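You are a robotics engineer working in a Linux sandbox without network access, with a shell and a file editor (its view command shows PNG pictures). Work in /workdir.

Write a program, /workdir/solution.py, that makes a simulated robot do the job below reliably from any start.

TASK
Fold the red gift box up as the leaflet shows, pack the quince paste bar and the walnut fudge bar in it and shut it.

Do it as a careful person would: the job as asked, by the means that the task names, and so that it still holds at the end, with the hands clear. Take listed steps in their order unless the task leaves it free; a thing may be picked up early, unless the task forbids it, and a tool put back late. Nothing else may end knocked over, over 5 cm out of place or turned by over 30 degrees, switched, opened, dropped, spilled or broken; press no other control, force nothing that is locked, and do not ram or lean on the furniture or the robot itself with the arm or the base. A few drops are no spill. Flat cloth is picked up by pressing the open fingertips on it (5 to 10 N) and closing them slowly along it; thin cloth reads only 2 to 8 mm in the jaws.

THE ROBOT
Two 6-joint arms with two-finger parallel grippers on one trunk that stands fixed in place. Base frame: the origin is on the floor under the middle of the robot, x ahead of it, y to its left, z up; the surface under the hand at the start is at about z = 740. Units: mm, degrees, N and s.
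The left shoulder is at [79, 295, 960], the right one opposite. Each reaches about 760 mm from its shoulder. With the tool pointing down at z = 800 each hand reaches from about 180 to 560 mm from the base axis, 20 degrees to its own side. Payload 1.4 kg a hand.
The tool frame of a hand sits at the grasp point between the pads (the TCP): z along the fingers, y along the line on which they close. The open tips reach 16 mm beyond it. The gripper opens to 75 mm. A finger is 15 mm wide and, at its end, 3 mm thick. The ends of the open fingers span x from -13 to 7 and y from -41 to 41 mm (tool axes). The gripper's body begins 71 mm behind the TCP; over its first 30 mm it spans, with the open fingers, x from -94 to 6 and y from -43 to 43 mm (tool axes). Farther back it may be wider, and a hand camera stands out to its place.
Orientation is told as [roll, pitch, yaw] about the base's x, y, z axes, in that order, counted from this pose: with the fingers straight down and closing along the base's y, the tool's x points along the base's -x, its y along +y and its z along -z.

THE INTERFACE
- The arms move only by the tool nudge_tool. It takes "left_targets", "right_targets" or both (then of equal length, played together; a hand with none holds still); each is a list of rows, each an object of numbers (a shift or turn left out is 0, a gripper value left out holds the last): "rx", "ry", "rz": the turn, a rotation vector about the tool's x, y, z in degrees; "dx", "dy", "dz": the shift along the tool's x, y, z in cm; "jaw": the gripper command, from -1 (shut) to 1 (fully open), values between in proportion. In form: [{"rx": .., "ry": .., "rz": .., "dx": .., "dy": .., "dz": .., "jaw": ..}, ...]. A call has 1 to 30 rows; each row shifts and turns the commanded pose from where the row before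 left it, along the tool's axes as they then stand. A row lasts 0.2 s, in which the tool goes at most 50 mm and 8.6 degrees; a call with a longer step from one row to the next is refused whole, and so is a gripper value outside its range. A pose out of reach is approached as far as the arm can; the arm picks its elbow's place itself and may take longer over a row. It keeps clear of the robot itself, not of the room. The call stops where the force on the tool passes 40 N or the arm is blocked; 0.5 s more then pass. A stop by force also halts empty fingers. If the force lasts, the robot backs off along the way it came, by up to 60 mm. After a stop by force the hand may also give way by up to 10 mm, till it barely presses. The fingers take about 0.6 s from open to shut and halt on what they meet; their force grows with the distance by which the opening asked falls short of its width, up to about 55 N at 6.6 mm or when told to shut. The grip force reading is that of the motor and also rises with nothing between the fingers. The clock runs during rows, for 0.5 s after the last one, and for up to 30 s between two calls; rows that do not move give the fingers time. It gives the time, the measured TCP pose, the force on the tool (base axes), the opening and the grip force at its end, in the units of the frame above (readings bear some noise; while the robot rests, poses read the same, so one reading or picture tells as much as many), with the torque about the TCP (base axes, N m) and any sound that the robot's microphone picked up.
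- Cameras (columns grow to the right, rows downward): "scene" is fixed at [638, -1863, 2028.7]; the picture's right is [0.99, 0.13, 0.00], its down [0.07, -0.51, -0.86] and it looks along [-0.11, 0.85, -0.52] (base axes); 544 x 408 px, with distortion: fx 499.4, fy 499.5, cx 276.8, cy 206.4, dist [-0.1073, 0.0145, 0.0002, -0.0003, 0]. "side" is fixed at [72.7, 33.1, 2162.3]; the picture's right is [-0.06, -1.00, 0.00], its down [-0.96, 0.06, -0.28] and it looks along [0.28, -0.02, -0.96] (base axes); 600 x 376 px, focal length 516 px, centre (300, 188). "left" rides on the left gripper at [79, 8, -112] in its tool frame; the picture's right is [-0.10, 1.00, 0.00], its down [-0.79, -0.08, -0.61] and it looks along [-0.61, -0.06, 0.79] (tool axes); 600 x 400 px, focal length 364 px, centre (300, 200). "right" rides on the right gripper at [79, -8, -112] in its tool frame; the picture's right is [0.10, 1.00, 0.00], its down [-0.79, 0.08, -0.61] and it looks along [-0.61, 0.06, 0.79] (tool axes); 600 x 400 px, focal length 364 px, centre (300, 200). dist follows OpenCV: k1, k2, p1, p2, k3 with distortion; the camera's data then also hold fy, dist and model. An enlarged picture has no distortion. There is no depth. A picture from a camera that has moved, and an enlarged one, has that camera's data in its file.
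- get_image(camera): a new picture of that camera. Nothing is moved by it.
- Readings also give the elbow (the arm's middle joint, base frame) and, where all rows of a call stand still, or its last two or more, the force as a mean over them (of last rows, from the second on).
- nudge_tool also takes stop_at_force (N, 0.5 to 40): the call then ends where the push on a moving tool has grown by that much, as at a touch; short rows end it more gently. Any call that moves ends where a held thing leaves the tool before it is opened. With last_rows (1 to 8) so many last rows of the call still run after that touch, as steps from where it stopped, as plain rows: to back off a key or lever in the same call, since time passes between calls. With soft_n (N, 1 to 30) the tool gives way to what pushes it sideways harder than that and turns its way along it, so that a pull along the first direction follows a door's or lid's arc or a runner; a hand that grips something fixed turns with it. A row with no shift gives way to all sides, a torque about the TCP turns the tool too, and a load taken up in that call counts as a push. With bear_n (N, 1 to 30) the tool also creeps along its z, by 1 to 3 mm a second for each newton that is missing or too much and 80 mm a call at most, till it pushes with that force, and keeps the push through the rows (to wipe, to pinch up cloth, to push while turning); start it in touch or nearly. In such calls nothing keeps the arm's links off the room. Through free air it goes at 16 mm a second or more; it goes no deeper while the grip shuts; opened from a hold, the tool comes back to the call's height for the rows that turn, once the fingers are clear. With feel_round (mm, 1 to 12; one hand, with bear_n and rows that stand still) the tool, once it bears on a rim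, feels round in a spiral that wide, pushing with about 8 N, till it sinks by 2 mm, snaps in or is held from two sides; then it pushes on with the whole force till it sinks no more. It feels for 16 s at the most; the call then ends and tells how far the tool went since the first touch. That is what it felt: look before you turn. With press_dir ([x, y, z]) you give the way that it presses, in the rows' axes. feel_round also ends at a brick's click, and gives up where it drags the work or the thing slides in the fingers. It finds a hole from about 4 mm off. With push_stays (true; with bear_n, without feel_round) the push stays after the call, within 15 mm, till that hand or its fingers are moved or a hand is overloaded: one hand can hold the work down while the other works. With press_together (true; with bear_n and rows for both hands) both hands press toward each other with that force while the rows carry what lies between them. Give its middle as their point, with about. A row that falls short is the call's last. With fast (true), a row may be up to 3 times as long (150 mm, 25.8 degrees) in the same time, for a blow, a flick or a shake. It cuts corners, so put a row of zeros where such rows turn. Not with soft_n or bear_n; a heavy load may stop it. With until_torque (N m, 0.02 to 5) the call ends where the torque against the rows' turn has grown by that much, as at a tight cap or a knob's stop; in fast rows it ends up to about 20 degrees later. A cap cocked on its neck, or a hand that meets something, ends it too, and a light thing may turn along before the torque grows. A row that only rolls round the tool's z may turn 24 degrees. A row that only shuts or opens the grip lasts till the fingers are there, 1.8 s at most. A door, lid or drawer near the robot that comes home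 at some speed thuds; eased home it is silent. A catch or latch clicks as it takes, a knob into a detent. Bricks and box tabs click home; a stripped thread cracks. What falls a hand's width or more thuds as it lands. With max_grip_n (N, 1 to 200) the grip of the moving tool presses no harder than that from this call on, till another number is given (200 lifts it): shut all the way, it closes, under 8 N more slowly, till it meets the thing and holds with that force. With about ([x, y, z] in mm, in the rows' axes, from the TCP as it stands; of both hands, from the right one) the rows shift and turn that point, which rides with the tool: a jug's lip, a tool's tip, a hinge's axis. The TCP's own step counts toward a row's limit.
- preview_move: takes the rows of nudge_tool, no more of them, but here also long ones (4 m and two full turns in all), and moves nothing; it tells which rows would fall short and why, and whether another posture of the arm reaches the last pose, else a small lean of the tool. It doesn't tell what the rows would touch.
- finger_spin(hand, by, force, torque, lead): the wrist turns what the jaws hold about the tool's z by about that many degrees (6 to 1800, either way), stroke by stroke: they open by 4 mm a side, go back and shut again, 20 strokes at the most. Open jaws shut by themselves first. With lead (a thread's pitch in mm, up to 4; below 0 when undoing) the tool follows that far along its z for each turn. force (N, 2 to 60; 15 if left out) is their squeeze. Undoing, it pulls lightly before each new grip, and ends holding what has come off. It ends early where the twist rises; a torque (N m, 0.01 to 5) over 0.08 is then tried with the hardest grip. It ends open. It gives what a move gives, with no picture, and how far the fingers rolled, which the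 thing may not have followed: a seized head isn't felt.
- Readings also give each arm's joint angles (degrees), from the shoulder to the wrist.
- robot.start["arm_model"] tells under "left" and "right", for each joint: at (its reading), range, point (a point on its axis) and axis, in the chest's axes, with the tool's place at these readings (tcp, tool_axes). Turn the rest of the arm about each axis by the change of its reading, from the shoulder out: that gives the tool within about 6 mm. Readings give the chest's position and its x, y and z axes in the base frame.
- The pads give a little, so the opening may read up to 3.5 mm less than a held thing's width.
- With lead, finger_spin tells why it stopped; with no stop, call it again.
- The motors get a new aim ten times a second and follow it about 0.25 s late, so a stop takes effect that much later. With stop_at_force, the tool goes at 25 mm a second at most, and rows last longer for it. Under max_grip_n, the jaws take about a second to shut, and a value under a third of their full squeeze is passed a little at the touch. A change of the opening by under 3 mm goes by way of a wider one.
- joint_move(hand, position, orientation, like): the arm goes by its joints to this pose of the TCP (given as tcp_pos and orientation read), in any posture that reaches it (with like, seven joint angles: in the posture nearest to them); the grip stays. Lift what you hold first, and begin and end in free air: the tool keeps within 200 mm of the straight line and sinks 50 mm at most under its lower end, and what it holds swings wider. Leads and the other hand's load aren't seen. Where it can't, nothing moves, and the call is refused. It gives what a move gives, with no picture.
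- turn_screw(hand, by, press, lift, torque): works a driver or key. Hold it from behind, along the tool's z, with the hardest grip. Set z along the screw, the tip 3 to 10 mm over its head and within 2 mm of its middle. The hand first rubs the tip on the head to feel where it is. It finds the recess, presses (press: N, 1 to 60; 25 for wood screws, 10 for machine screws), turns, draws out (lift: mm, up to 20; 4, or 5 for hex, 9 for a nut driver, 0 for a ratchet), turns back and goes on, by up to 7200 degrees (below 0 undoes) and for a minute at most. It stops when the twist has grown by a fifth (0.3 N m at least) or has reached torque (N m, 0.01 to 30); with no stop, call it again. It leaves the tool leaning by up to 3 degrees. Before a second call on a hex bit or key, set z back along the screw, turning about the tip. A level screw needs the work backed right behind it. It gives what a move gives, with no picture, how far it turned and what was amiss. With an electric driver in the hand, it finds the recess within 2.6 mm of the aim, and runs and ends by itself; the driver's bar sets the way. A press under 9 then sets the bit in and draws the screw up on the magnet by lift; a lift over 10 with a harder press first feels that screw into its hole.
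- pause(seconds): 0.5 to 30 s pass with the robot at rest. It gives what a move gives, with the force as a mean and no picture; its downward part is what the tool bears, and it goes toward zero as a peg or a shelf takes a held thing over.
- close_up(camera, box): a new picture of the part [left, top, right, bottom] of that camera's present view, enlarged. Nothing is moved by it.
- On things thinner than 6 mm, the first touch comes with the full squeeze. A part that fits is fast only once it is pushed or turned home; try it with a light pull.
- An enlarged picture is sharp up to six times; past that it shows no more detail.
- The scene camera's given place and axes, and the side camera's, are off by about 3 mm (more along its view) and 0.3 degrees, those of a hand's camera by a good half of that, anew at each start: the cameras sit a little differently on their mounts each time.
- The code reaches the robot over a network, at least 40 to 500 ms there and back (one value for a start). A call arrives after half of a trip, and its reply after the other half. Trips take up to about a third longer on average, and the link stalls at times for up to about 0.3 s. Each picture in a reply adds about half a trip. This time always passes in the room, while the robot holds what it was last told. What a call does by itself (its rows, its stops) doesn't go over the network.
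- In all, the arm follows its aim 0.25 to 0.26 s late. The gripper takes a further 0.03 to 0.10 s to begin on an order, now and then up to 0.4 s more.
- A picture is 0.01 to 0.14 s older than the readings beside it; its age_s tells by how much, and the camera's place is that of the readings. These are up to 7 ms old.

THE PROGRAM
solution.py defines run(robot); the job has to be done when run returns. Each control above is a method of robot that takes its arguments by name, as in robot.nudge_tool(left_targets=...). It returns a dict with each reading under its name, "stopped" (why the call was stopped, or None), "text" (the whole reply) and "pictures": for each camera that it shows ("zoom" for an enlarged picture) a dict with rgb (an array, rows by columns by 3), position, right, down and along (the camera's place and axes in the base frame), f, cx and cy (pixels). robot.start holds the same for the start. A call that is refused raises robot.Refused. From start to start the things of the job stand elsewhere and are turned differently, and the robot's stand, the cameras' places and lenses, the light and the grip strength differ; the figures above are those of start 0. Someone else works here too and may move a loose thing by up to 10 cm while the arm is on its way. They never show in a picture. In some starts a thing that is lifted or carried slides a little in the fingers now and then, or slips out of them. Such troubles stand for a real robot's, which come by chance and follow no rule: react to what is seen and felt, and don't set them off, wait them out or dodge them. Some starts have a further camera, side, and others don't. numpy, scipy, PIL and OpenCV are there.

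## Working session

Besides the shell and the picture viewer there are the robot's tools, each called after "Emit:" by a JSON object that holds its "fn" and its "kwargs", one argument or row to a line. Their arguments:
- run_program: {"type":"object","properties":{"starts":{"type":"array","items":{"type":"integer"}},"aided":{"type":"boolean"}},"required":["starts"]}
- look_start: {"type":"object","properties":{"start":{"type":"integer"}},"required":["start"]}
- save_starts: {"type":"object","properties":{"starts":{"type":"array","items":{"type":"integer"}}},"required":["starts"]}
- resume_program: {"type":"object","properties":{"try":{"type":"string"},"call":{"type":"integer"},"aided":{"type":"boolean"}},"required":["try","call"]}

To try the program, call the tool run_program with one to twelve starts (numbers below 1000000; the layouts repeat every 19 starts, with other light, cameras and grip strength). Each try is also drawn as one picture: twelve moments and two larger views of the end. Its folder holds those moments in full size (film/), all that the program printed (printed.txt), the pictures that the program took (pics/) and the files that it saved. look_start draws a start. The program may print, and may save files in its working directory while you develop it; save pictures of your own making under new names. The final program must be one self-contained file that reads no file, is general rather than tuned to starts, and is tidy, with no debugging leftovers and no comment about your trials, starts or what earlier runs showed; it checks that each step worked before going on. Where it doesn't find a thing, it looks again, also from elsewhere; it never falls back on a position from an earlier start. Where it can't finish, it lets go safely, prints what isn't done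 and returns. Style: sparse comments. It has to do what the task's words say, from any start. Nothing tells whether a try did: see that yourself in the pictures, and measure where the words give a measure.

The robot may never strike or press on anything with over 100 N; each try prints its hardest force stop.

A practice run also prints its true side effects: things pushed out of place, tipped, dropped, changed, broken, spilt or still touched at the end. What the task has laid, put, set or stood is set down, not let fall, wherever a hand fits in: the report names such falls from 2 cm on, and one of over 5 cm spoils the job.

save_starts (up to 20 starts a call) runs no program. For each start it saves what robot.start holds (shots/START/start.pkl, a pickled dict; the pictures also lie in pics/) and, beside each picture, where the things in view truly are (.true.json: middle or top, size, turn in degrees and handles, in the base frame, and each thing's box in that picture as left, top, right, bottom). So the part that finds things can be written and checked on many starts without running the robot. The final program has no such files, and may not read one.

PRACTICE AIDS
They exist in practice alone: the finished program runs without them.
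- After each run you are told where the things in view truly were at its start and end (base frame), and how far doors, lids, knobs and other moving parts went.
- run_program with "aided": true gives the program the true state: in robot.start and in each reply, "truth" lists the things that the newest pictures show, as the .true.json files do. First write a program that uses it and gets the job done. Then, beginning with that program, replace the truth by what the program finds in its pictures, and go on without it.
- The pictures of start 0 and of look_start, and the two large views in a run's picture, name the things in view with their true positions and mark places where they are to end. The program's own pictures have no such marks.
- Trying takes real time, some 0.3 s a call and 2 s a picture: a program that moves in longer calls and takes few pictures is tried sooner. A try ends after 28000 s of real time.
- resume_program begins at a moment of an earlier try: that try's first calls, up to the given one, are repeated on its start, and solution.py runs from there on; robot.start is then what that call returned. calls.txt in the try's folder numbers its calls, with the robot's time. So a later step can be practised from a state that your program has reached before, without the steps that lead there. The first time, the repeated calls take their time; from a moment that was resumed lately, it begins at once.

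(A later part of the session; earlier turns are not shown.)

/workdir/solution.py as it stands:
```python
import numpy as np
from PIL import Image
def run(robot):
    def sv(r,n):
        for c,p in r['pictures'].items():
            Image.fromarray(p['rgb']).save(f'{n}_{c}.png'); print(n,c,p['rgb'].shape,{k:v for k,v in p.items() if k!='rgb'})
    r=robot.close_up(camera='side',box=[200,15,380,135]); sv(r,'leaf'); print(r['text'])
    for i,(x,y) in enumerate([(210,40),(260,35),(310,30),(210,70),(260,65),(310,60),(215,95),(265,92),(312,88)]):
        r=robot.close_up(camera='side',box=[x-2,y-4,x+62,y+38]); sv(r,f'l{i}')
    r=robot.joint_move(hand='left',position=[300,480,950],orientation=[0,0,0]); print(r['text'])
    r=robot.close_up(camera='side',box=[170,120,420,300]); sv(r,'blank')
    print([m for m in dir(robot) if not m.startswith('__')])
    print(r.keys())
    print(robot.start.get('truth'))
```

Emit:
{"fn": "run_program", "kwargs": {
  "starts": [0],
  "aided": true
}}

```text
start 0: the program ran to its end; ended at 6 s after 12 calls; force stops 0; side effects: none; picture: runs/002_start0/film.png
truly, at the start (base frame, mm): red gift box middle [435.0, 115.0, 741.0], turned 162.0 degrees; quince paste bar middle [457.0, 444.0, 749.0], turned -89.0 degrees; red gift box inside top [434.0, 111.0, 743.0], turned 162.0 degrees; walnut fudge bar middle [436.0, -278.0, 749.0], turned -136.0 degrees; red gift box right front ear middle [358.0, 230.0, 741.0], turned to -0.0 degrees (shut 90.0, open 0.0); red gift box right wall top middle [286.0, 163.0, 741.0], turned to 0.0 degrees (shut 90.0, open 0.0); red gift box right outer wall middle [320.0, 152.0, 741.0], turned to -0.0 degrees (shut 90.0, open 0.0); red gift box right inner wall middle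 [252.0, 174.0, 741.0], turned to 0.0 degrees (shut 90.0, open 0.0); red gift box front wall middle [462.0, 197.0, 741.0], turned to 0.0 degrees (shut 90.0, open 0.0); red gift box right back ear middle [305.0, 68.0, 741.0], turned to 0.0 degrees (shut 90.0, open 0.0); red gift box back wall middle [408.0, 33.0, 741.0], turned to -0.0 degrees (shut 90.0, open 0.0); red gift box right lid wing middle [286.0, -17.0, 741.0], turned to 0.0 degrees (shut 90.0, open 0.0); red gift box left front ear middle [565.0, 163.0, 741.0], turned to -0.0 degrees (shut 90.0, open 0.0); red gift box left outer wall middle [550.0, 78.0, 741.0], turned to -0.0 degrees (shut 90.0, open 0.0); red gift box lid middle [382.0, -48.0, 741.0], turned to -0.0 degrees (shut 90.0, open 0.0); red gift box left back ear middle [512.0, 1.0, 741.0], turned to 0.0 degrees (shut 90.0, open 0.0)
truly, at the end (base frame, mm): red gift box middle [435.0, 115.0, 741.0], turned 162.0 degrees; quince paste bar middle [457.0, 444.0, 749.0], turned -89.0 degrees; red gift box inside top [434.0, 111.0, 743.0], turned 162.0 degrees; walnut fudge bar middle [436.0, -278.0, 749.0], turned -136.0 degrees; red gift box right front ear middle [358.0, 230.0, 741.0], turned to -0.0 degrees (shut 90.0, open 0.0); red gift box right inner wall middle [252.0, 174.0, 741.0], turned to 0.0 degrees (shut 90.0, open 0.0); red gift box right wall top middle [286.0, 163.0, 741.0], turned to 0.0 degrees (shut 90.0, open 0.0); red gift box tuck flap middle [357.0, -125.0, 741.0], turned to -0.0 degrees (shut 90.0, open 0.0); red gift box front wall middle [462.0, 197.0, 741.0], turned to 0.0 degrees (shut 90.0, open 0.0); red gift box right outer wall middle [320.0, 152.0, 741.0], turned to -0.0 degrees (shut 90.0, open 0.0); red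 gift box left lid wing middle [478.0, -79.0, 741.0], turned to 0.0 degrees (shut 90.0, open 0.0)
truly, parts that move: red gift box right front ear turns from 90 (shut) to 0 (open) degrees: -0 at the start, -0 to -0 on the way, -0 at the end; red gift box right wall top turns from 90 (shut) to 0 (open) degrees: 0 at the start, 0 to 0 on the way, 0 at the end; red gift box right outer wall turns from 90 (shut) to 0 (open) degrees: -0 at the start, -0 to -0 on the way, -0 at the end; red gift box right inner wall turns from 90 (shut) to 0 (open) degrees: 0 at the start, 0 to 0 on the way, 0 at the end; red gift box front wall turns from 90 (shut) to 0 (open) degrees: 0 at the start, 0 to 0 on the way, 0 at the end; red gift box right back ear turns from 90 (shut) to 0 (open) degrees: 0 at the start, 0 to 0 on the way, 0 at the end; red gift box back wall turns from 90 (shut) to 0 (open) degrees: -0 at the start, -0 to -0 on the way, -0 at the end; red gift box right lid wing turns from 90 (shut) to 0 (open) degrees: 0 at the start, 0 to 0 on the way, 0 at the end
foot_top_z': [740.0, 759.0]}, {'name': 'red gift box right front ear', 'centre': [358.0, 230.0, 741.0], 'handles': [[339.0, 232.0, 741.0]], 'moves': 'turns', 'axis': [0.31, 0.95, 0.0], 'pivot': [381.0, 224.0, 741.0], 'now': -0.0, 'shut_open': [90.0, 0.0]}, {'name': 'red gift box right wall top', 'centre': [286.0, 163.0, 741.0], 'moves': 'turns', 'axis': [0.31, 0.95, 0.0], 'pivot': [289.0, 162.0, 741.0], 'now': 0.0, 'shut_open': [90.0, 0.0]}, {'name': 'red gift box right outer wall', 'centre': [320.0, 152.0, 741.0], 'moves': 'turns', 'axis': [0.31, 0.95, 0.0], 'pivot': [351.0, 142.0, 741.0], 'now': -0.0, 'shut_open': [90.0, 0.0]}, {'name': 'red gift box right inner wall', 'centre': [252.0, 174.0, 741.0], 'handles':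 [[229.0, 182.0, 741.0]], 'moves': 'turns', 'axis': [0.31, 0.95, 0.0], 'pivot': [283.0, 164.0, 741.0], 'now': 0.0, 'shut_open': [90.0, 0.0]}, {'name': 'red gift box front wall', 'centre': [462.0, 197.0, 741.0], 'moves': 'turns', 'axis': [0.95, -0.31, 0.0], 'pivot': [452.0, 167.0, 741.0], 'now': 0.0, 'shut_open': [90.0, 0.0]}, {'name': 'red gift box right back ear', 'centre': [305.0, 68.0, 741.0], 'handles': [[289.0, 77.0, 741.0]], 'moves': 'turns', 'axis': [0.31, 0.95, 0.0], 'pivot': [328.0, 58.0, 741.0], 'now': 0.0, 'shut_open': [90.0, 0.0]}, {'name': 'red gift box back wall', 'centre': [408.0, 33.0, 741.0], 'moves': 'turns', 'axis': [-0.95, 0.31, 0.0], 'pivot': [419.0, 64.0, 741.0], 'now': -0.0, 'shut_open': [90.0, 0.0]}, {'name': 'red gift box right lid wing', 'centre': [286.0, -17.0, 741.0], 'handles': [[260.0, -19.0, 741.0]], 'moves': 'turns', 'axis': [0.31, 0.95, 0.0], 'pivot': [310.0, -23.0, 741.0], 'now': 0.0, 'shut_open': [90.0, 0.0]}, {'name': 'red gift box left front ear', 'centre': [565.0, 163.0, 741.0], 'handles': [[581.0, 153.0, 741.0]], 'moves': 'turns', 'axis': [-0.31, -0.95, 0.0], 'pivot': [543.0, 172.0, 741.0], 'now': -0.0, 'shut_open': [90.0, 0.0]}, {'name': 'red gift box left outer wall', 'centre': [550.0, 78.0, 741.0], 'moves': 'turns', 'axis': [-0.31, -0.95, 0.0], 'pivot': [519.0, 88.0, 741.0], 'now': -0.0, 'shut_open': [90.0, 0.0]}, {'name': 'red gift box lid', 'centre': [382.0, -48.0, 741.0], 'moves': 'turns', 'axis': [-0.95, 0.31, 0.0], 'pivot': [399.0, 2.0, 741.0], 'now': -0.0, 'shut_open': [90.0, 0.0]}, {'name': 'red gift box left back ear', 'centre': [512.0, 1.0, 741.0], 'handles': [[531.0, -1.0, 741.0]], 'moves': 'turns', 'axis': [-0.31, -0.95, 0.0], 'pivot': [489.0, 6.0, 741.0], 'now': 0.0, 'shut_open': [90.0, 0.0]}]
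```

```bash
cd /workdir; ls -R runs/002_start0 | head -80; cut -c1-400 runs/002_start0/printed.txt | head -70; cat runs/002_start0/calls.txt
```

```text
runs/002_start0:
blank_zoom.png
calls.txt
film
film.png
l0_zoom.png
l1_zoom.png
l2_zoom.png
l3_zoom.png
l4_zoom.png
l5_zoom.png
l6_zoom.png
l7_zoom.png
l8_zoom.png
leaf_zoom.png
pics
printed.txt
solution.py

runs/002_start0/film:
00_0s.png
01_0s.png
02_0s.png
03_6s.png
04_6s.png
05_6s.png
06_6s.png
07_6s.png
08_6s.png
09_6s.png
10_6s.png
11_6s.png

runs/002_start0/pics:
000_left.json
000_left.png
000_right.json
000_right.png
000_scene.json
000_scene.png
000_side.json
000_side.png
001_zoom.json
001_zoom.png
002_zoom.json
002_zoom.png
003_zoom.json
003_zoom.png
004_zoom.json
004_zoom.png
005_zoom.json
005_zoom.png
006_zoom.json
006_zoom.png
007_zoom.json
007_zoom.png
008_zoom.json
008_zoom.png
009_zoom.json
009_zoom.png
010_zoom.json
010_zoom.png
013_zoom.json
013_zoom.png
leaf zoom (376, 600, 3) {'position': array([  72.7,   33.1, 2162.3]), 'right': array([-0.0573, -0.9984,  0.    ]), 'down': array([-0.9585,  0.055 , -0.2796]), 'along': array([ 0.2791, -0.016 , -0.9601]), 'f': 1618.4, 'cx': 331.3, 'cy': 542.1, 'age_s': 0.026}
3.13 times; it has an f, cx and cy of its own
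l0 zoom (376, 600, 3) {'position': array([  72.7,   33.1, 2162.3]), 'right': array([-0.0573, -0.9984,  0.    ]), 'down': array([-0.9585,  0.055 , -0.2796]), 'along': array([ 0.2791, -0.016 , -0.9601]), 'f': 4624.1, 'cx': 837.1, 'cy': 1360.8, 'age_s': 0.027}
l1 zoom (376, 600, 3) {'position': array([  72.7,   33.1, 2162.3]), 'right': array([-0.0573, -0.9984,  0.    ]), 'down': array([-0.9585,  0.055 , -0.2796]), 'along': array([ 0.2791, -0.016 , -0.9601]), 'f': 4624.1, 'cx': 389.5, 'cy': 1405.5, 'age_s': 0.018}
l2 zoom (376, 600, 3) {'position': array([  72.7,   33.1, 2162.3]), 'right': array([-0.0573, -0.9984,  0.    ]), 'down': array([-0.9585,  0.055 , -0.2796]), 'along': array([ 0.2791, -0.016 , -0.9601]), 'f': 4624.1, 'cx': -58.1, 'cy': 1450.3, 'age_s': 0.03}
l3 zoom (376, 600, 3) {'position': array([  72.7,   33.1, 2162.3]), 'right': array([-0.0573, -0.9984,  0.    ]), 'down': array([-0.9585,  0.055 , -0.2796]), 'along': array([ 0.2791, -0.016 , -0.9601]), 'f': 4624.1, 'cx': 837.1, 'cy': 1092.2, 'age_s': 0.044}
l4 zoom (376, 600, 3) {'position': array([  72.7,   33.1, 2162.3]), 'right': array([-0.0573, -0.9984,  0.    ]), 'down': array([-0.9585,  0.055 , -0.2796]), 'along': array([ 0.2791, -0.016 , -0.9601]), 'f': 4624.1, 'cx': 389.5, 'cy': 1137.0, 'age_s': 0.026}
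l5 zoom (376, 600, 3) {'position': array([  72.7,   33.1, 2162.3]), 'right': array([-0.0573, -0.9984,  0.    ]), 'down': array([-0.9585,  0.055 , -0.2796]), 'along': array([ 0.2791, -0.016 , -0.9601]), 'f': 4624.1, 'cx': -58.1, 'cy': 1181.7, 'age_s': 0.023}
l6 zoom (376, 600, 3) {'position': array([  72.7,   33.1, 2162.3]), 'right': array([-0.0573, -0.9984,  0.    ]), 'down': array([-0.9585,  0.055 , -0.2796]), 'along': array([ 0.2791, -0.016 , -0.9601]), 'f': 4624.1, 'cx': 792.4, 'cy': 868.4, 'age_s': 0.045}
l7 zoom (376, 600, 3) {'position': array([  72.7,   33.1, 2162.3]), 'right': array([-0.0573, -0.9984,  0.    ]), 'down': array([-0.9585,  0.055 , -0.2796]), 'along': array([ 0.2791, -0.016 , -0.9601]), 'f': 4624.1, 'cx': 344.8, 'cy': 895.2, 'age_s': 0.036}
l8 zoom (376, 600, 3) {'position': array([  72.7,   33.1, 2162.3]), 'right': array([-0.0573, -0.9984,  0.    ]), 'down': array([-0.9585,  0.055 , -0.2796]), 'along': array([ 0.2791, -0.016 , -0.9601]), 'f': 4624.1, 'cx': -76.0, 'cy': 931.0, 'age_s': 0.027}
time_s: 6.1
left_tcp_pos: [296.6, 477.1, 950.0]
left_orientation: [0.5, -0.1, 2.9]
left_wrist_force: [-4.3, -3.0, -1.8]
left_wrist_torque: [0.02, -0.04, 0.03]
left_width: 75.0
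left_grip_force: 0.1
left_joint angles: [-32.4, 13.3, 0.0, 96.4, 69.9, 90.4, -29.5]
left_elbow: [128.5, 341.1, 1217.3]
right_tcp_pos: [368.0, -459.0, 952.4]
right_orientation: [-1.2, -0.5, -0.8]
right_wrist_force: [-0.4, -0.4, 0.1]
right_wrist_torque: [0.01, 0.03, 0.0]
right_width: 75.0
right_grip_force: 0.1
right_joint angles: [-24.0, 24.7, 0.0, 80.7, 73.7, 90.9, -23.2]
right_elbow: [180.4, -354.4, 1201.1]
chest position: [-0.2, -0.0, 960.0]
chest axes: [[1.0, 0.0001, 0.0], [-0.0001, 1.0, 0.0], [0.0, 0.0, 1.0]]
blank zoom (376, 600, 3) {'position': array([  72.7,   33.1, 2162.3]), 'right': array([-0.0573, -0.9984,  0.    ]), 'down': array([-0.9585,  0.055 , -0.2796]), 'along': array([ 0.2791, -0.016 , -0.9601]), 'f': 1079.0, 'cx': 310.4, 'cy': 142.0, 'age_s': 0.046}
['Refused', '_answer', '_n', 'start']
dict_keys(['stopped', 'text', '2.09 times; it has an f, cx and cy of its own', 'truth', 'pictures'])
[{'name': 'red gift box', 'centre': [435.0, 115.0, 741.0], 'size': [176.0, 108.0, 3.0], 'yaw': 162.0, 'tilt': 0, 'foot_top_z': [740.0, 743.0]}, {'name': 'quince paste bar', 'centre': [457.0, 444.0, 749.0], 'size': [90.0, 52.0, 19.0], 'yaw': -89.0, 'tilt': 0, 'foot_top_z': [740.0, 759.0]}, {'name': 'red gift box inside', 'top': [434.0, 111.0, 743.0], 'size': [132.0, 81.0], 'yaw': 162.0}, {'name': '
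1 0.2 s close_up
2 0.6 s close_up
3 1.1 s close_up
4 1.6 s close_up
5 2.0 s close_up
6 2.5 s close_up
7 3.0 s close_up
8 3.5 s close_up
9 3.9 s close_up
10 4.4 s close_up
11 6.1 s joint_move
12 6.2 s close_up
```

```bash
cd /workdir/runs/002_start0; python3 -c "
from PIL import Image
W=Image.new('RGB',(1800,376*3))
for i in range(9): W.paste(Image.open(f'l{i}_zoom.png'),((i%3)*600,(i//3)*376))
W=W.point(lambda v:min(255,int(v*1.6)))
W.save('/workdir/pics/leaf.png')
Image.open('blank_zoom.png').resize((1500,940),Image.LANCZOS).point(lambda v:min(255,int(v*1.7))).save('/workdir/pics/blank.png')
"
```

```text
(no output)
```

View /workdir/pics/leaf.png

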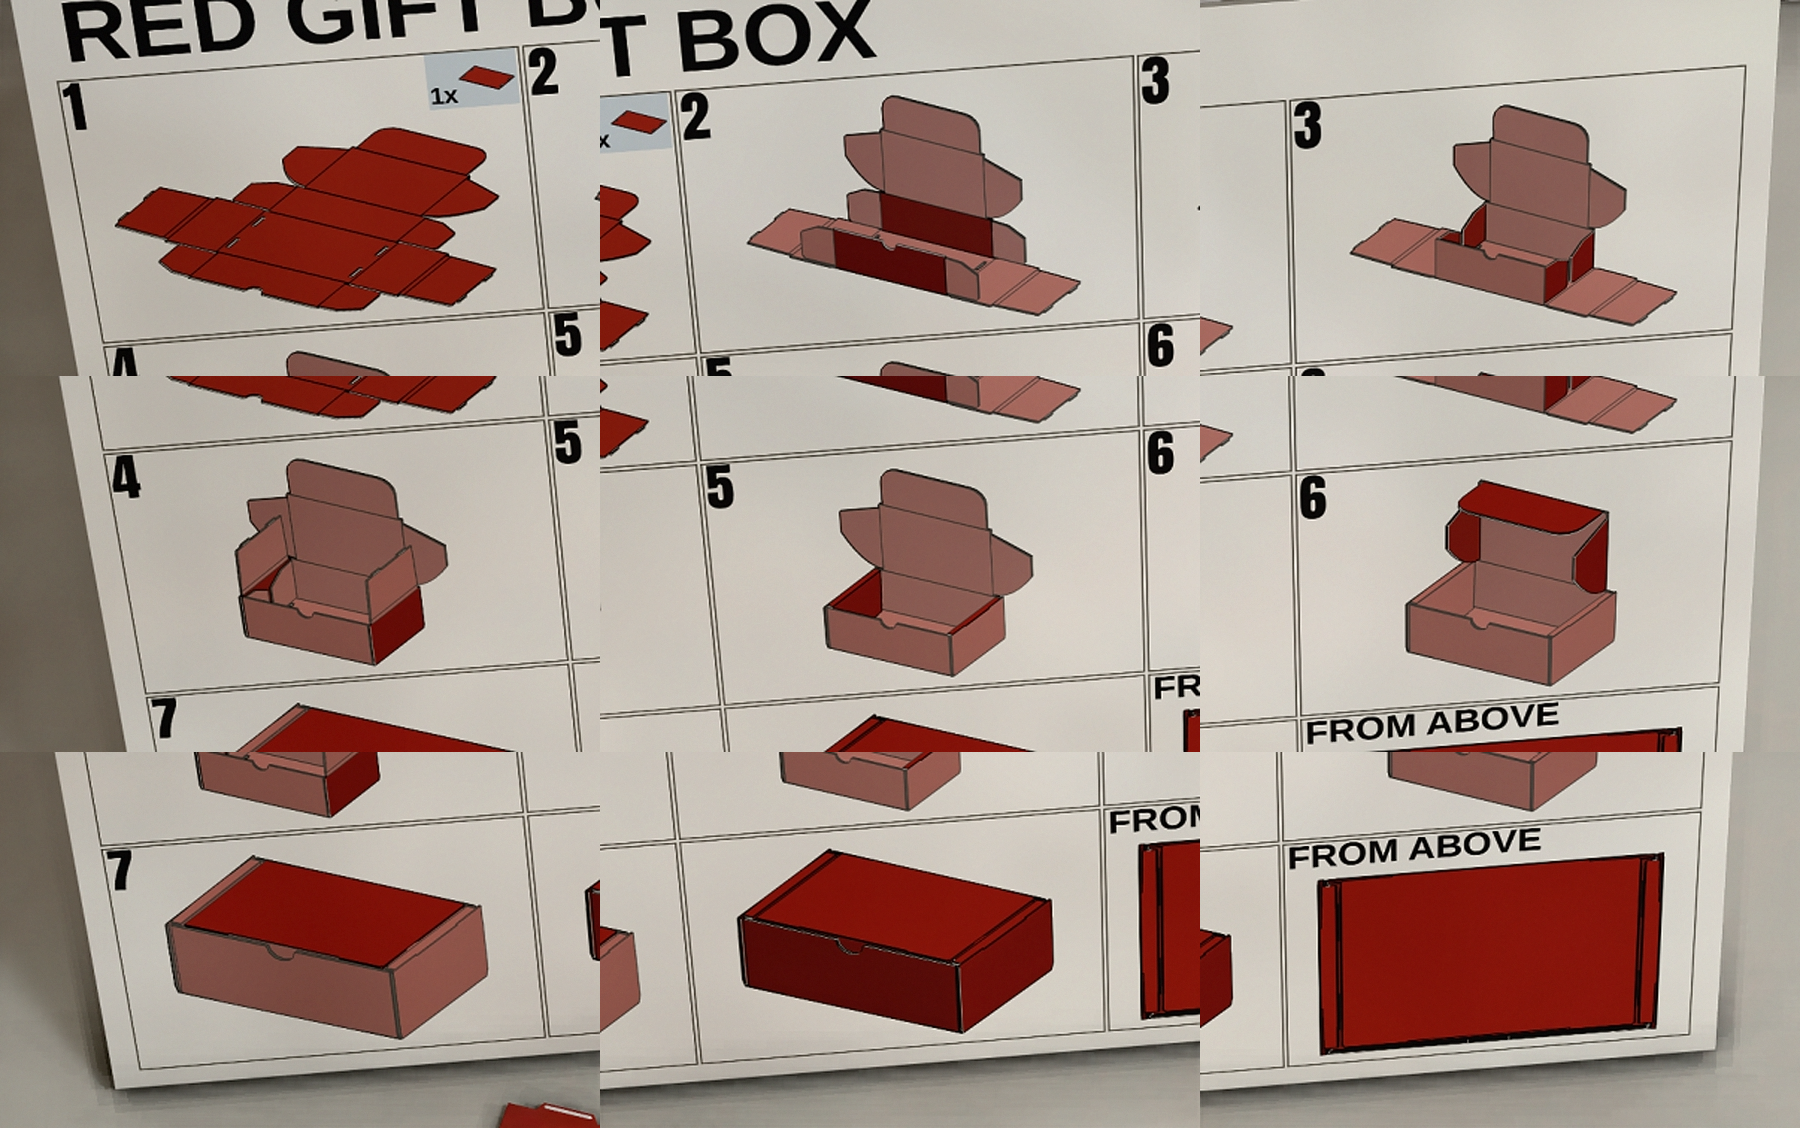

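View /workdir/pics/blank.png

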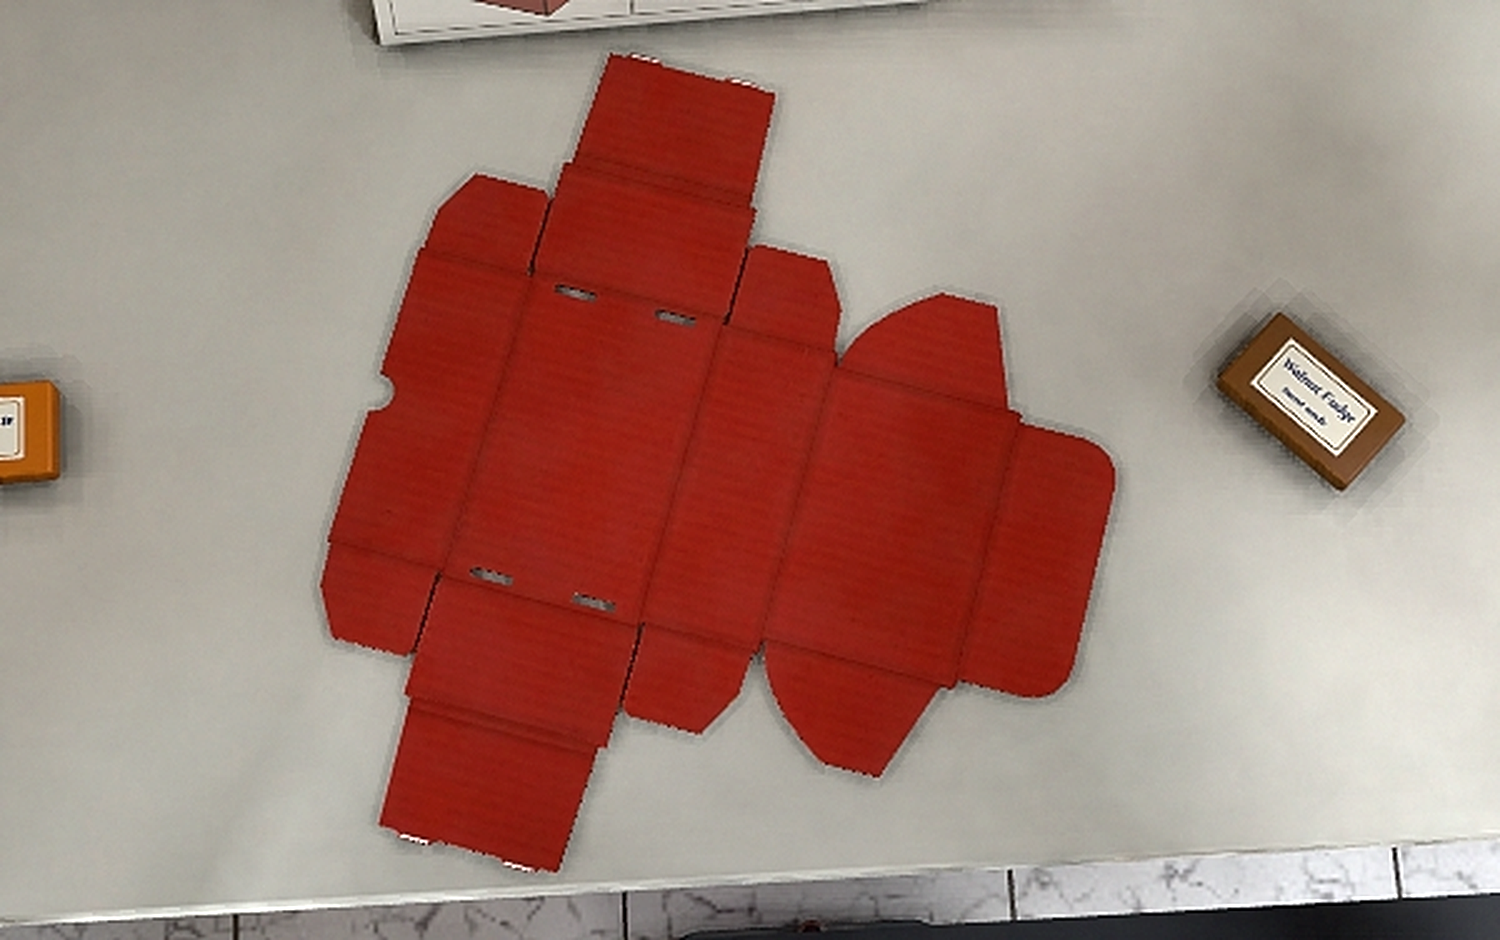

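View /workdir/runs/002_start0/film.png

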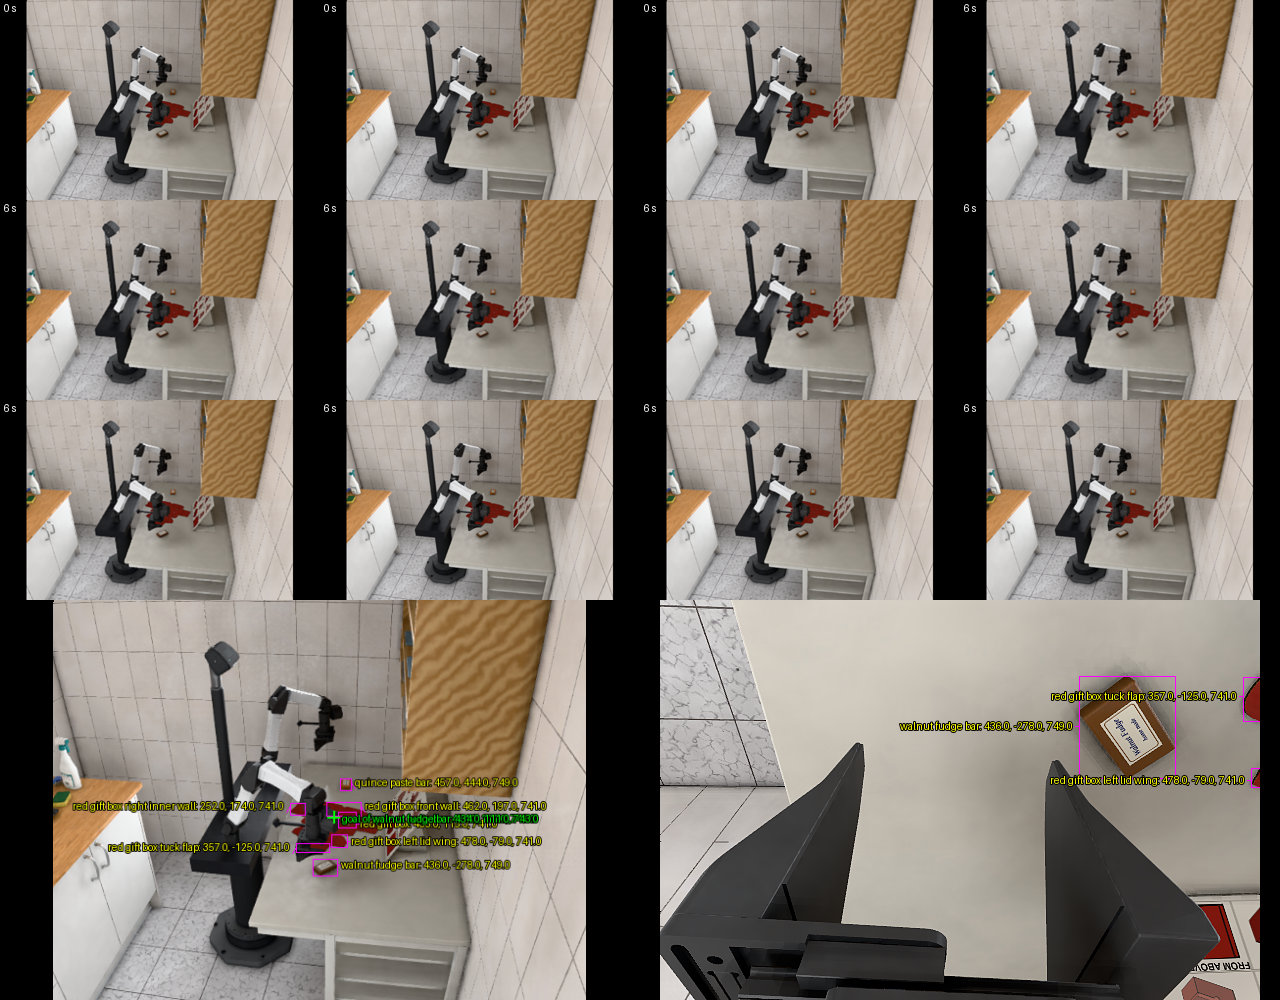

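```bash
cd /workdir; mkdir -p dev; cat > dev/log.py <<'E'
import pickle as _pk, time as _time
class Logged:
    """dev only: records every call and reply"""
    def __init__(s, robot):
        s._r=robot; s.start=robot.start; s.Refused=robot.Refused; s.log=[('start',{},robot.start)]; s.t0=_time.time(); s.n=0
    def __getattr__(s,name):
        f=getattr(s._r,name)
        def g(**k):
            s.n+=1
            r=f(**k); s.log.append((name,k,r)); return r
        return g
    def save(s):
        _pk.dump(s.log,open('log.pkl','wb')); print('real time',round(_time.time()-s.t0,1),'calls',s.n)
E
cat > dev/e1.py <<'E'
import numpy as np
from scipy.spatial.transform import Rotation as Rot
def show(r,h,tag=''):
    print(tag,r['time_s'],r[h+'_tcp_pos'],r[h+'_orientation'],r[h+'_wrist_force'],r[h+'_width'],r['stopped'],list(r.get('pictures',{})))
def run(robot):
    robot=Logged(robot)
    try: go(robot)
    finally: robot.save()
def go(robot):
    r=robot.joint_move(hand='left',position=[300,480,950],orientation=[0,0,0]); show(r,'left','jm')
    for x in (205,290):
        for y in (125,180,235):
            robot.close_up(camera='side',box=[x,y,x+100,y+62])
    for i in range(3):
        t=_time.time(); r=robot.nudge_tool(left_targets=[{}]); show(r,'left','zero'); print(_time.time()-t)
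    print(r['text'])
    for i in range(4):
        r=robot.nudge_tool(left_targets=[{'dz':0.2}]); show(r,'left','dz2')
    for i in range(4):
        r=robot.nudge_tool(left_targets=[{'dx':0.2}]); show(r,'left','dx2')
    for i in range(4):
        r=robot.nudge_tool(left_targets=[{'dx':-0.2}]); show(r,'left','dx-2')
    t=_time.time();r=robot.nudge_tool(left_targets=[{'dy':-1}]*30); show(r,'left','dy-300'); print(_time.time()-t)
    robot.get_image(camera='left')
    t=_time.time();r=robot.preview_move(left_targets=[{'dz':30}]); print(r['text'], _time.time()-t)
    r=robot.joint_move(hand='left',position=[400,100,950],orientation=[0,0,90]); show(r,'left','jm')
    robot.get_image(camera='left')
    r=robot.joint_move(hand='right',position=[400,-400,950],orientation=[0,0,0]); show(r,'right','jm')
    robot.get_image(camera='scene'); robot.get_image(camera='side')
    r=robot.joint_move(hand='right',position=[400,-150,930],orientation=[60,0,90]); show(r,'right','jm')
    robot.get_image(camera='right')
E
cat dev/log.py dev/e1.py > solution.py
```

```text
(no output)
```

Emit:
{"fn": "run_program", "kwargs": {
  "starts": [0]
}}

```text
start 0: the program crashed; ended at 27 s after 31 calls; force stops 0; side effects: none; picture: runs/003_start0/film.png
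truly, at the start (base frame, mm): red gift box middle [435.0, 115.0, 741.0], turned 162.0 degrees; quince paste bar middle [457.0, 444.0, 749.0], turned -89.0 degrees; red gift box inside top [434.0, 111.0, 743.0], turned 162.0 degrees; walnut fudge bar middle [436.0, -278.0, 749.0], turned -136.0 degrees; red gift box right front ear middle [358.0, 230.0, 741.0], turned to -0.0 degrees (shut 90.0, open 0.0); red gift box right wall top middle [286.0, 163.0, 741.0], turned to 0.0 degrees (shut 90.0, open 0.0); red gift box right outer wall middle [320.0, 152.0, 741.0], turned to -0.0 degrees (shut 90.0, open 0.0); red gift box right inner wall middle [252.0, 174.0, 741.0], turned to 0.0 degrees (shut 90.0, open 0.0); red gift box front wall middle [462.0, 197.0, 741.0], turned to 0.0 degrees (shut 90.0, open 0.0); red gift box right back ear middle [305.0, 68.0, 741.0], turned to 0.0 degrees (shut 90.0, open 0.0); red gift box back wall middle [408.0, 33.0, 741.0], turned to -0.0 degrees (shut 90.0, open 0.0); red gift box right lid wing middle [286.0, -17.0, 741.0], turned to 0.0 degrees (shut 90.0, open 0.0); red gift box left front ear middle [565.0, 163.0, 741.0], turned to -0.0 degrees (shut 90.0, open 0.0); red gift box left outer wall middle [550.0, 78.0, 741.0], turned to -0.0 degrees (shut 90.0, open 0.0); red gift box lid middle [382.0, -48.0, 741.0], turned to -0.0 degrees (shut 90.0, open 0.0); red gift box left back ear middle [512.0, 1.0, 741.0], turned to 0.0 degrees (shut 90.0, open 0.0)
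truly, at the end (base frame, mm): red gift box middle [435.0, 115.0, 741.0], turned 162.0 degrees; quince paste bar middle [457.0, 444.0, 749.0], turned -89.0 degrees; red gift box inside top [434.0, 111.0, 743.0], turned 162.0 degrees; walnut fudge bar middle [436.0, -278.0, 749.0], turned -136.0 degrees; red gift box back wall middle [408.0, 33.0, 741.0], turned to -0.0 degrees (shut 90.0, open 0.0); red gift box right outer wall middle [320.0, 152.0, 741.0], turned to -0.0 degrees (shut 90.0, open 0.0); red gift box right back ear middle [305.0, 68.0, 741.0], turned to 0.0 degrees (shut 90.0, open 0.0); red gift box front wall middle [462.0, 197.0, 741.0], turned to 0.0 degrees (shut 90.0, open 0.0); red gift box right wall top middle [286.0, 163.0, 741.0], turned to 0.0 degrees (shut 90.0, open 0.0); red gift box right front ear middle [358.0, 230.0, 741.0], turned to -0.0 degrees (shut 90.0, open 0.0); red gift box lid middle [382.0, -48.0, 741.0], turned to -0.0 degrees (shut 90.0, open 0.0); red gift box left back ear middle [512.0, 1.0, 741.0], turned to 0.0 degrees (shut 90.0, open 0.0); red gift box left outer wall middle [550.0, 78.0, 741.0], turned to -0.0 degrees (shut 90.0, open 0.0); red gift box right lid wing middle [286.0, -17.0, 741.0], turned to 0.0 degrees (shut 90.0, open 0.0); red gift box right inner wall middle [252.0, 174.0, 741.0], turned to 0.0 degrees (shut 90.0, open 0.0); red gift box left front ear middle [565.0, 163.0, 741.0], turned to -0.0 degrees (shut 90.0, open 0.0)
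truly, parts that move: red gift box right front ear turns from 90 (shut) to 0 (open) degrees: -0 at the start, -0 to -0 on the way, -0 at the end; red gift box right wall top turns from 90 (shut) to 0 (open) degrees: 0 at the start, 0 to 0 on the way, 0 at the end; red gift box right outer wall turns from 90 (shut) to 0 (open) degrees: -0 at the start, -0 to -0 on the way, -0 at the end; red gift box right inner wall turns from 90 (shut) to 0 (open) degrees: 0 at the start, 0 to 0 on the way, 0 at the end; red gift box front wall turns from 90 (shut) to 0 (open) degrees: 0 at the start, 0 to 0 on the way, 0 at the end; red gift box right back ear turns from 90 (shut) to 0 (open) degrees: 0 at the start, 0 to 0 on the way, 0 at the end; red gift box back wall turns from 90 (shut) to 0 (open) degrees: -0 at the start, -0 to -0 on the way, -0 at the end; red gift box right lid wing turns from 90 (shut) to 0 (open) degrees: 0 at the start, 0 to 0 on the way, 0 at the end
ion: [-1.2, -0.5, -0.8]
right_wrist_force: [0.2, -0.3, -0.5]
right_mean force: [0.19, 0.1, -0.2]
right_wrist_torque: [0.0, -0.02, 0.01]
right_width: 75.0
right_grip_force: 0.0
right_joint angles: [-24.0, 24.7, 0.0, 80.7, 73.7, 90.9, -23.2]
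right_elbow: [180.4, -354.4, 1201.1]
left joints allow a turn about the tool's z of: [80.0, -160.0]
chest position: [-0.2, -0.0, 960.0]
chest axes: [[1.0, 0.0, 0.0], [0.0, 1.0, 0.0], [0.0, 0.0, 1.0]]
dz2 6.5 [297.0, 479.2, 949.9] [0.6, -0.2, 0.8] [-3.1, -1.6, -1.4] 75.0 None []
dz2 7.4 [297.3, 479.2, 950.1] [0.6, -0.2, 0.7] [-2.9, -1.5, -0.7] 75.0 None []
dz2 8.3 [297.4, 479.3, 950.0] [0.6, -0.3, 0.8] [-1.8, -0.3, 0.2] 75.0 None []
dz2 9.2 [298.6, 480.4, 949.5] [0.8, -0.6, 0.8] [-1.3, -0.7, 1.1] 75.0 None []
dx2 10.1 [299.0, 481.1, 949.5] [0.9, -0.8, 0.7] [0.2, -0.6, 1.0] 75.0 None []
dx2 10.9 [297.6, 480.9, 947.8] [0.8, -0.5, 0.6] [1.4, 0.0, 1.6] 75.0 None []
dx2 11.8 [295.5, 480.2, 946.1] [0.5, -0.1, 0.5] [0.7, 1.8, 0.6] 75.0 None []
dx2 12.7 [293.8, 479.2, 944.5] [0.3, 0.2, 0.3] [2.7, 1.2, 1.8] 75.0 None []
dx-2 13.5 [294.2, 479.5, 944.4] [0.4, 0.1, 0.2] [0.3, -0.1, 1.3] 75.0 None []
dx-2 14.4 [294.5, 479.4, 944.2] [0.4, 0.1, 0.2] [-1.3, -0.5, -0.2] 75.0 None []
dx-2 15.3 [294.9, 478.9, 944.2] [0.4, 0.1, 0.1] [-1.6, -1.3, -1.0] 75.0 None []
dx-2 16.2 [295.3, 478.5, 944.0] [0.3, 0.1, 0.0] [-2.9, -1.9, -0.9] 75.0 None []
dy-300 22.9 [295.2, 182.5, 942.0] [-0.4, 0.5, -0.8] [-3.2, 2.5, -1.5] 75.0 None []
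6.303166151046753
every row is in reach 0.43976902961730957
jm 24.8 [396.3, 101.1, 951.8] [-0.8, 0.7, 85.5] [-3.0, 2.9, -1.5] 75.0 None []
jm 26.0 [401.5, -401.1, 952.0] [-0.9, -1.1, 1.9] [-5.0, 2.3, -2.0] 75.0 None []
real time 36.1 calls 31
Traceback (most recent call last):
  File "solution.py", line 20, in run
    try: go(robot)
         ~~^^^^^^^
  File "solution.py", line 43, in go
    r=robot.joint_move(hand='right',position=[400,-150,930],orientation=[60,0,90]); show(r,'right','jm')
  File "solution.py", line 10, in g
    r=f(**k); s.log.append((name,k,r)); return r
Refused: it found no way there; nothing moved
```

```bash
cd /workdir/runs/003_start0; cut -c1-300 printed.txt | head -40; ls pics | tr '\n' ' '
```

```text
jm 1.4 [296.5, 476.7, 949.8] [0.5, -0.1, 3.0] [-4.0, -2.7, -1.6] 75.0 None []
zero 3.9 [296.5, 479.1, 949.9] [0.5, -0.1, 0.8] [-3.0, -3.0, -0.5] 75.0 None []
0.9026045799255371
zero 4.8 [296.6, 479.1, 949.9] [0.5, -0.2, 0.8] [-2.5, -1.4, -2.7] 75.0 None []
0.8458881378173828
zero 5.7 [296.7, 479.2, 950.0] [0.5, -0.2, 0.8] [-2.9, -1.6, -1.8] 75.0 None []
0.8737838268280029
time_s: 5.7
left_tcp_pos: [296.7, 479.2, 950.0]
left_orientation: [0.5, -0.2, 0.8]
left_wrist_force: [-2.9, -1.6, -1.8]
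left_mean force: [-3.28, -1.87, -1.68]
left_wrist_torque: [0.08, -0.04, 0.03]
left_width: 75.0
left_grip_force: 0.0
left_joint angles: [-32.4, 13.3, 0.0, 96.5, 69.8, 90.4, -31.6]
left_elbow: [128.5, 341.1, 1217.3]
right_tcp_pos: [368.0, -459.1, 952.4]
right_orientation: [-1.2, -0.5, -0.8]
right_wrist_force: [0.2, -0.3, -0.5]
right_mean force: [0.19, 0.1, -0.2]
right_wrist_torque: [0.0, -0.02, 0.01]
right_width: 75.0
right_grip_force: 0.0
right_joint angles: [-24.0, 24.7, 0.0, 80.7, 73.7, 90.9, -23.2]
right_elbow: [180.4, -354.4, 1201.1]
left joints allow a turn about the tool's z of: [80.0, -160.0]
chest position: [-0.2, -0.0, 960.0]
chest axes: [[1.0, 0.0, 0.0], [0.0, 1.0, 0.0], [0.0, 0.0, 1.0]]
dz2 6.5 [297.0, 479.2, 949.9] [0.6, -0.2, 0.8] [-3.1, -1.6, -1.4] 75.0 None []
dz2 7.4 [297.3, 479.2, 950.1] [0.6, -0.2, 0.7] [-2.9, -1.5, -0.7] 75.0 None []
dz2 8.3 [297.4, 479.3, 950.0] [0.6, -0.3, 0.8] [-1.8, -0.3, 0.2] 75.0 None []
dz2 9.2 [298.6, 480.4, 949.5] [0.8, -0.6, 0.8] [-1.3, -0.7, 1.1] 75.0 None []
dx2 10.1 [299.0, 481.1, 949.5] [0.9, -0.8, 0.7] [0.2, -0.6, 1.0] 75.0 None []
dx2 10.9 [297.6, 480.9, 947.8] [0.8, -0.5, 0.6] [1.4, 0.0, 1.6] 75.0 None []
dx2 11.8 [295.5, 480.2, 946.1] [0.5, -0.1, 0.5] [0.7, 1.8, 0.6] 75.0 None []
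dx2 12.7 [293.8, 479.2, 944.5] [0.3, 0.2, 0.3] [2.7, 1.2, 1.8] 75.0 None []
dx-2 13.5 [294.2, 479.5, 944.4] [0.4, 0.1, 0.2] [0.3, -0.1, 1.3] 75.0 None []
dx-2 14.4 [294.5, 479.4, 944.2] [0.4, 0.1, 0.2] [-1.3, -0.5, -0.2] 75.0 None []
dx-2 15.3 [294.9, 478.9, 944.2] [0.4, 0.1, 0.1] [-1.6, -1.3, -1.0] 75.0 None []
000_left.json 000_left.png 000_right.json 000_right.png 000_scene.json 000_scene.png 000_side.json 000_side.png 002_zoom.json 002_zoom.png 003_zoom.json 003_zoom.png 004_zoom.json 004_zoom.png 005_zoom.json 005_zoom.png 006_zoom.json 006_zoom.png 007_zoom.json 007_zoom.png 028_left.json 028_left.png 031_left.json 031_left.png 033_scene.json 033_scene.png 034_side.json 034_side.png 
```

```bash
cd /workdir; cat > dev/rect.py <<'E'
import pickle,numpy as np,cv2
log=pickle.load(open('runs/003_start0/log.pkl','rb'))
pics=[r['pictures']['zoom'] for n,k,r in log if n=='close_up']
th=np.radians(162);c=np.array([435,115.]);U=np.array([np.cos(th),np.sin(th)]);V=np.array([-U[1],U[0]])
S=3
us=np.arange(-260,260,1/S);vs=np.arange(310,-150,-1/S)
uu,vv=np.meshgrid(us,vs)
P=np.dstack([c[0]+uu*U[0]+vv*V[0],c[1]+uu*U[1]+vv*V[1],np.full_like(uu,743)])
out=np.zeros(uu.shape+(3,),np.uint8)
for p in pics:
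    d=P-p['position'];z=d@p['along'];x=p['f']*(d@p['right'])/z+p['cx'];y=p['f']*(d@p['down'])/z+p['cy']
    m=(x>1)&(x<598)&(y>1)&(y<374)
    im=cv2.remap(p['rgb'],x.astype('f4')-.5,y.astype('f4')-.5,cv2.INTER_CUBIC);out[m]=im[m]
np.save('dev/rect.npy',out)
o=np.clip(out*1.7,0,255).astype('u1')
for u in range(-250,251,50):
    x=int((u+260)*S);cv2.line(o,(x,0),(x,12),(0,0,255),1);cv2.putText(o,str(u),(x-15,28),0,.5,(0,0,255))
for v in range(-100,301,50):
    y=int((310-v)*S);cv2.line(o,(0,y),(12,y),(0,0,255),1);cv2.putText(o,str(v),(15,y+5),0,.5,(0,0,255))
cv2.imwrite('pics/rect.png',o[...,::-1])
E
python3 dev/rect.py
```

```text
(no output)
```

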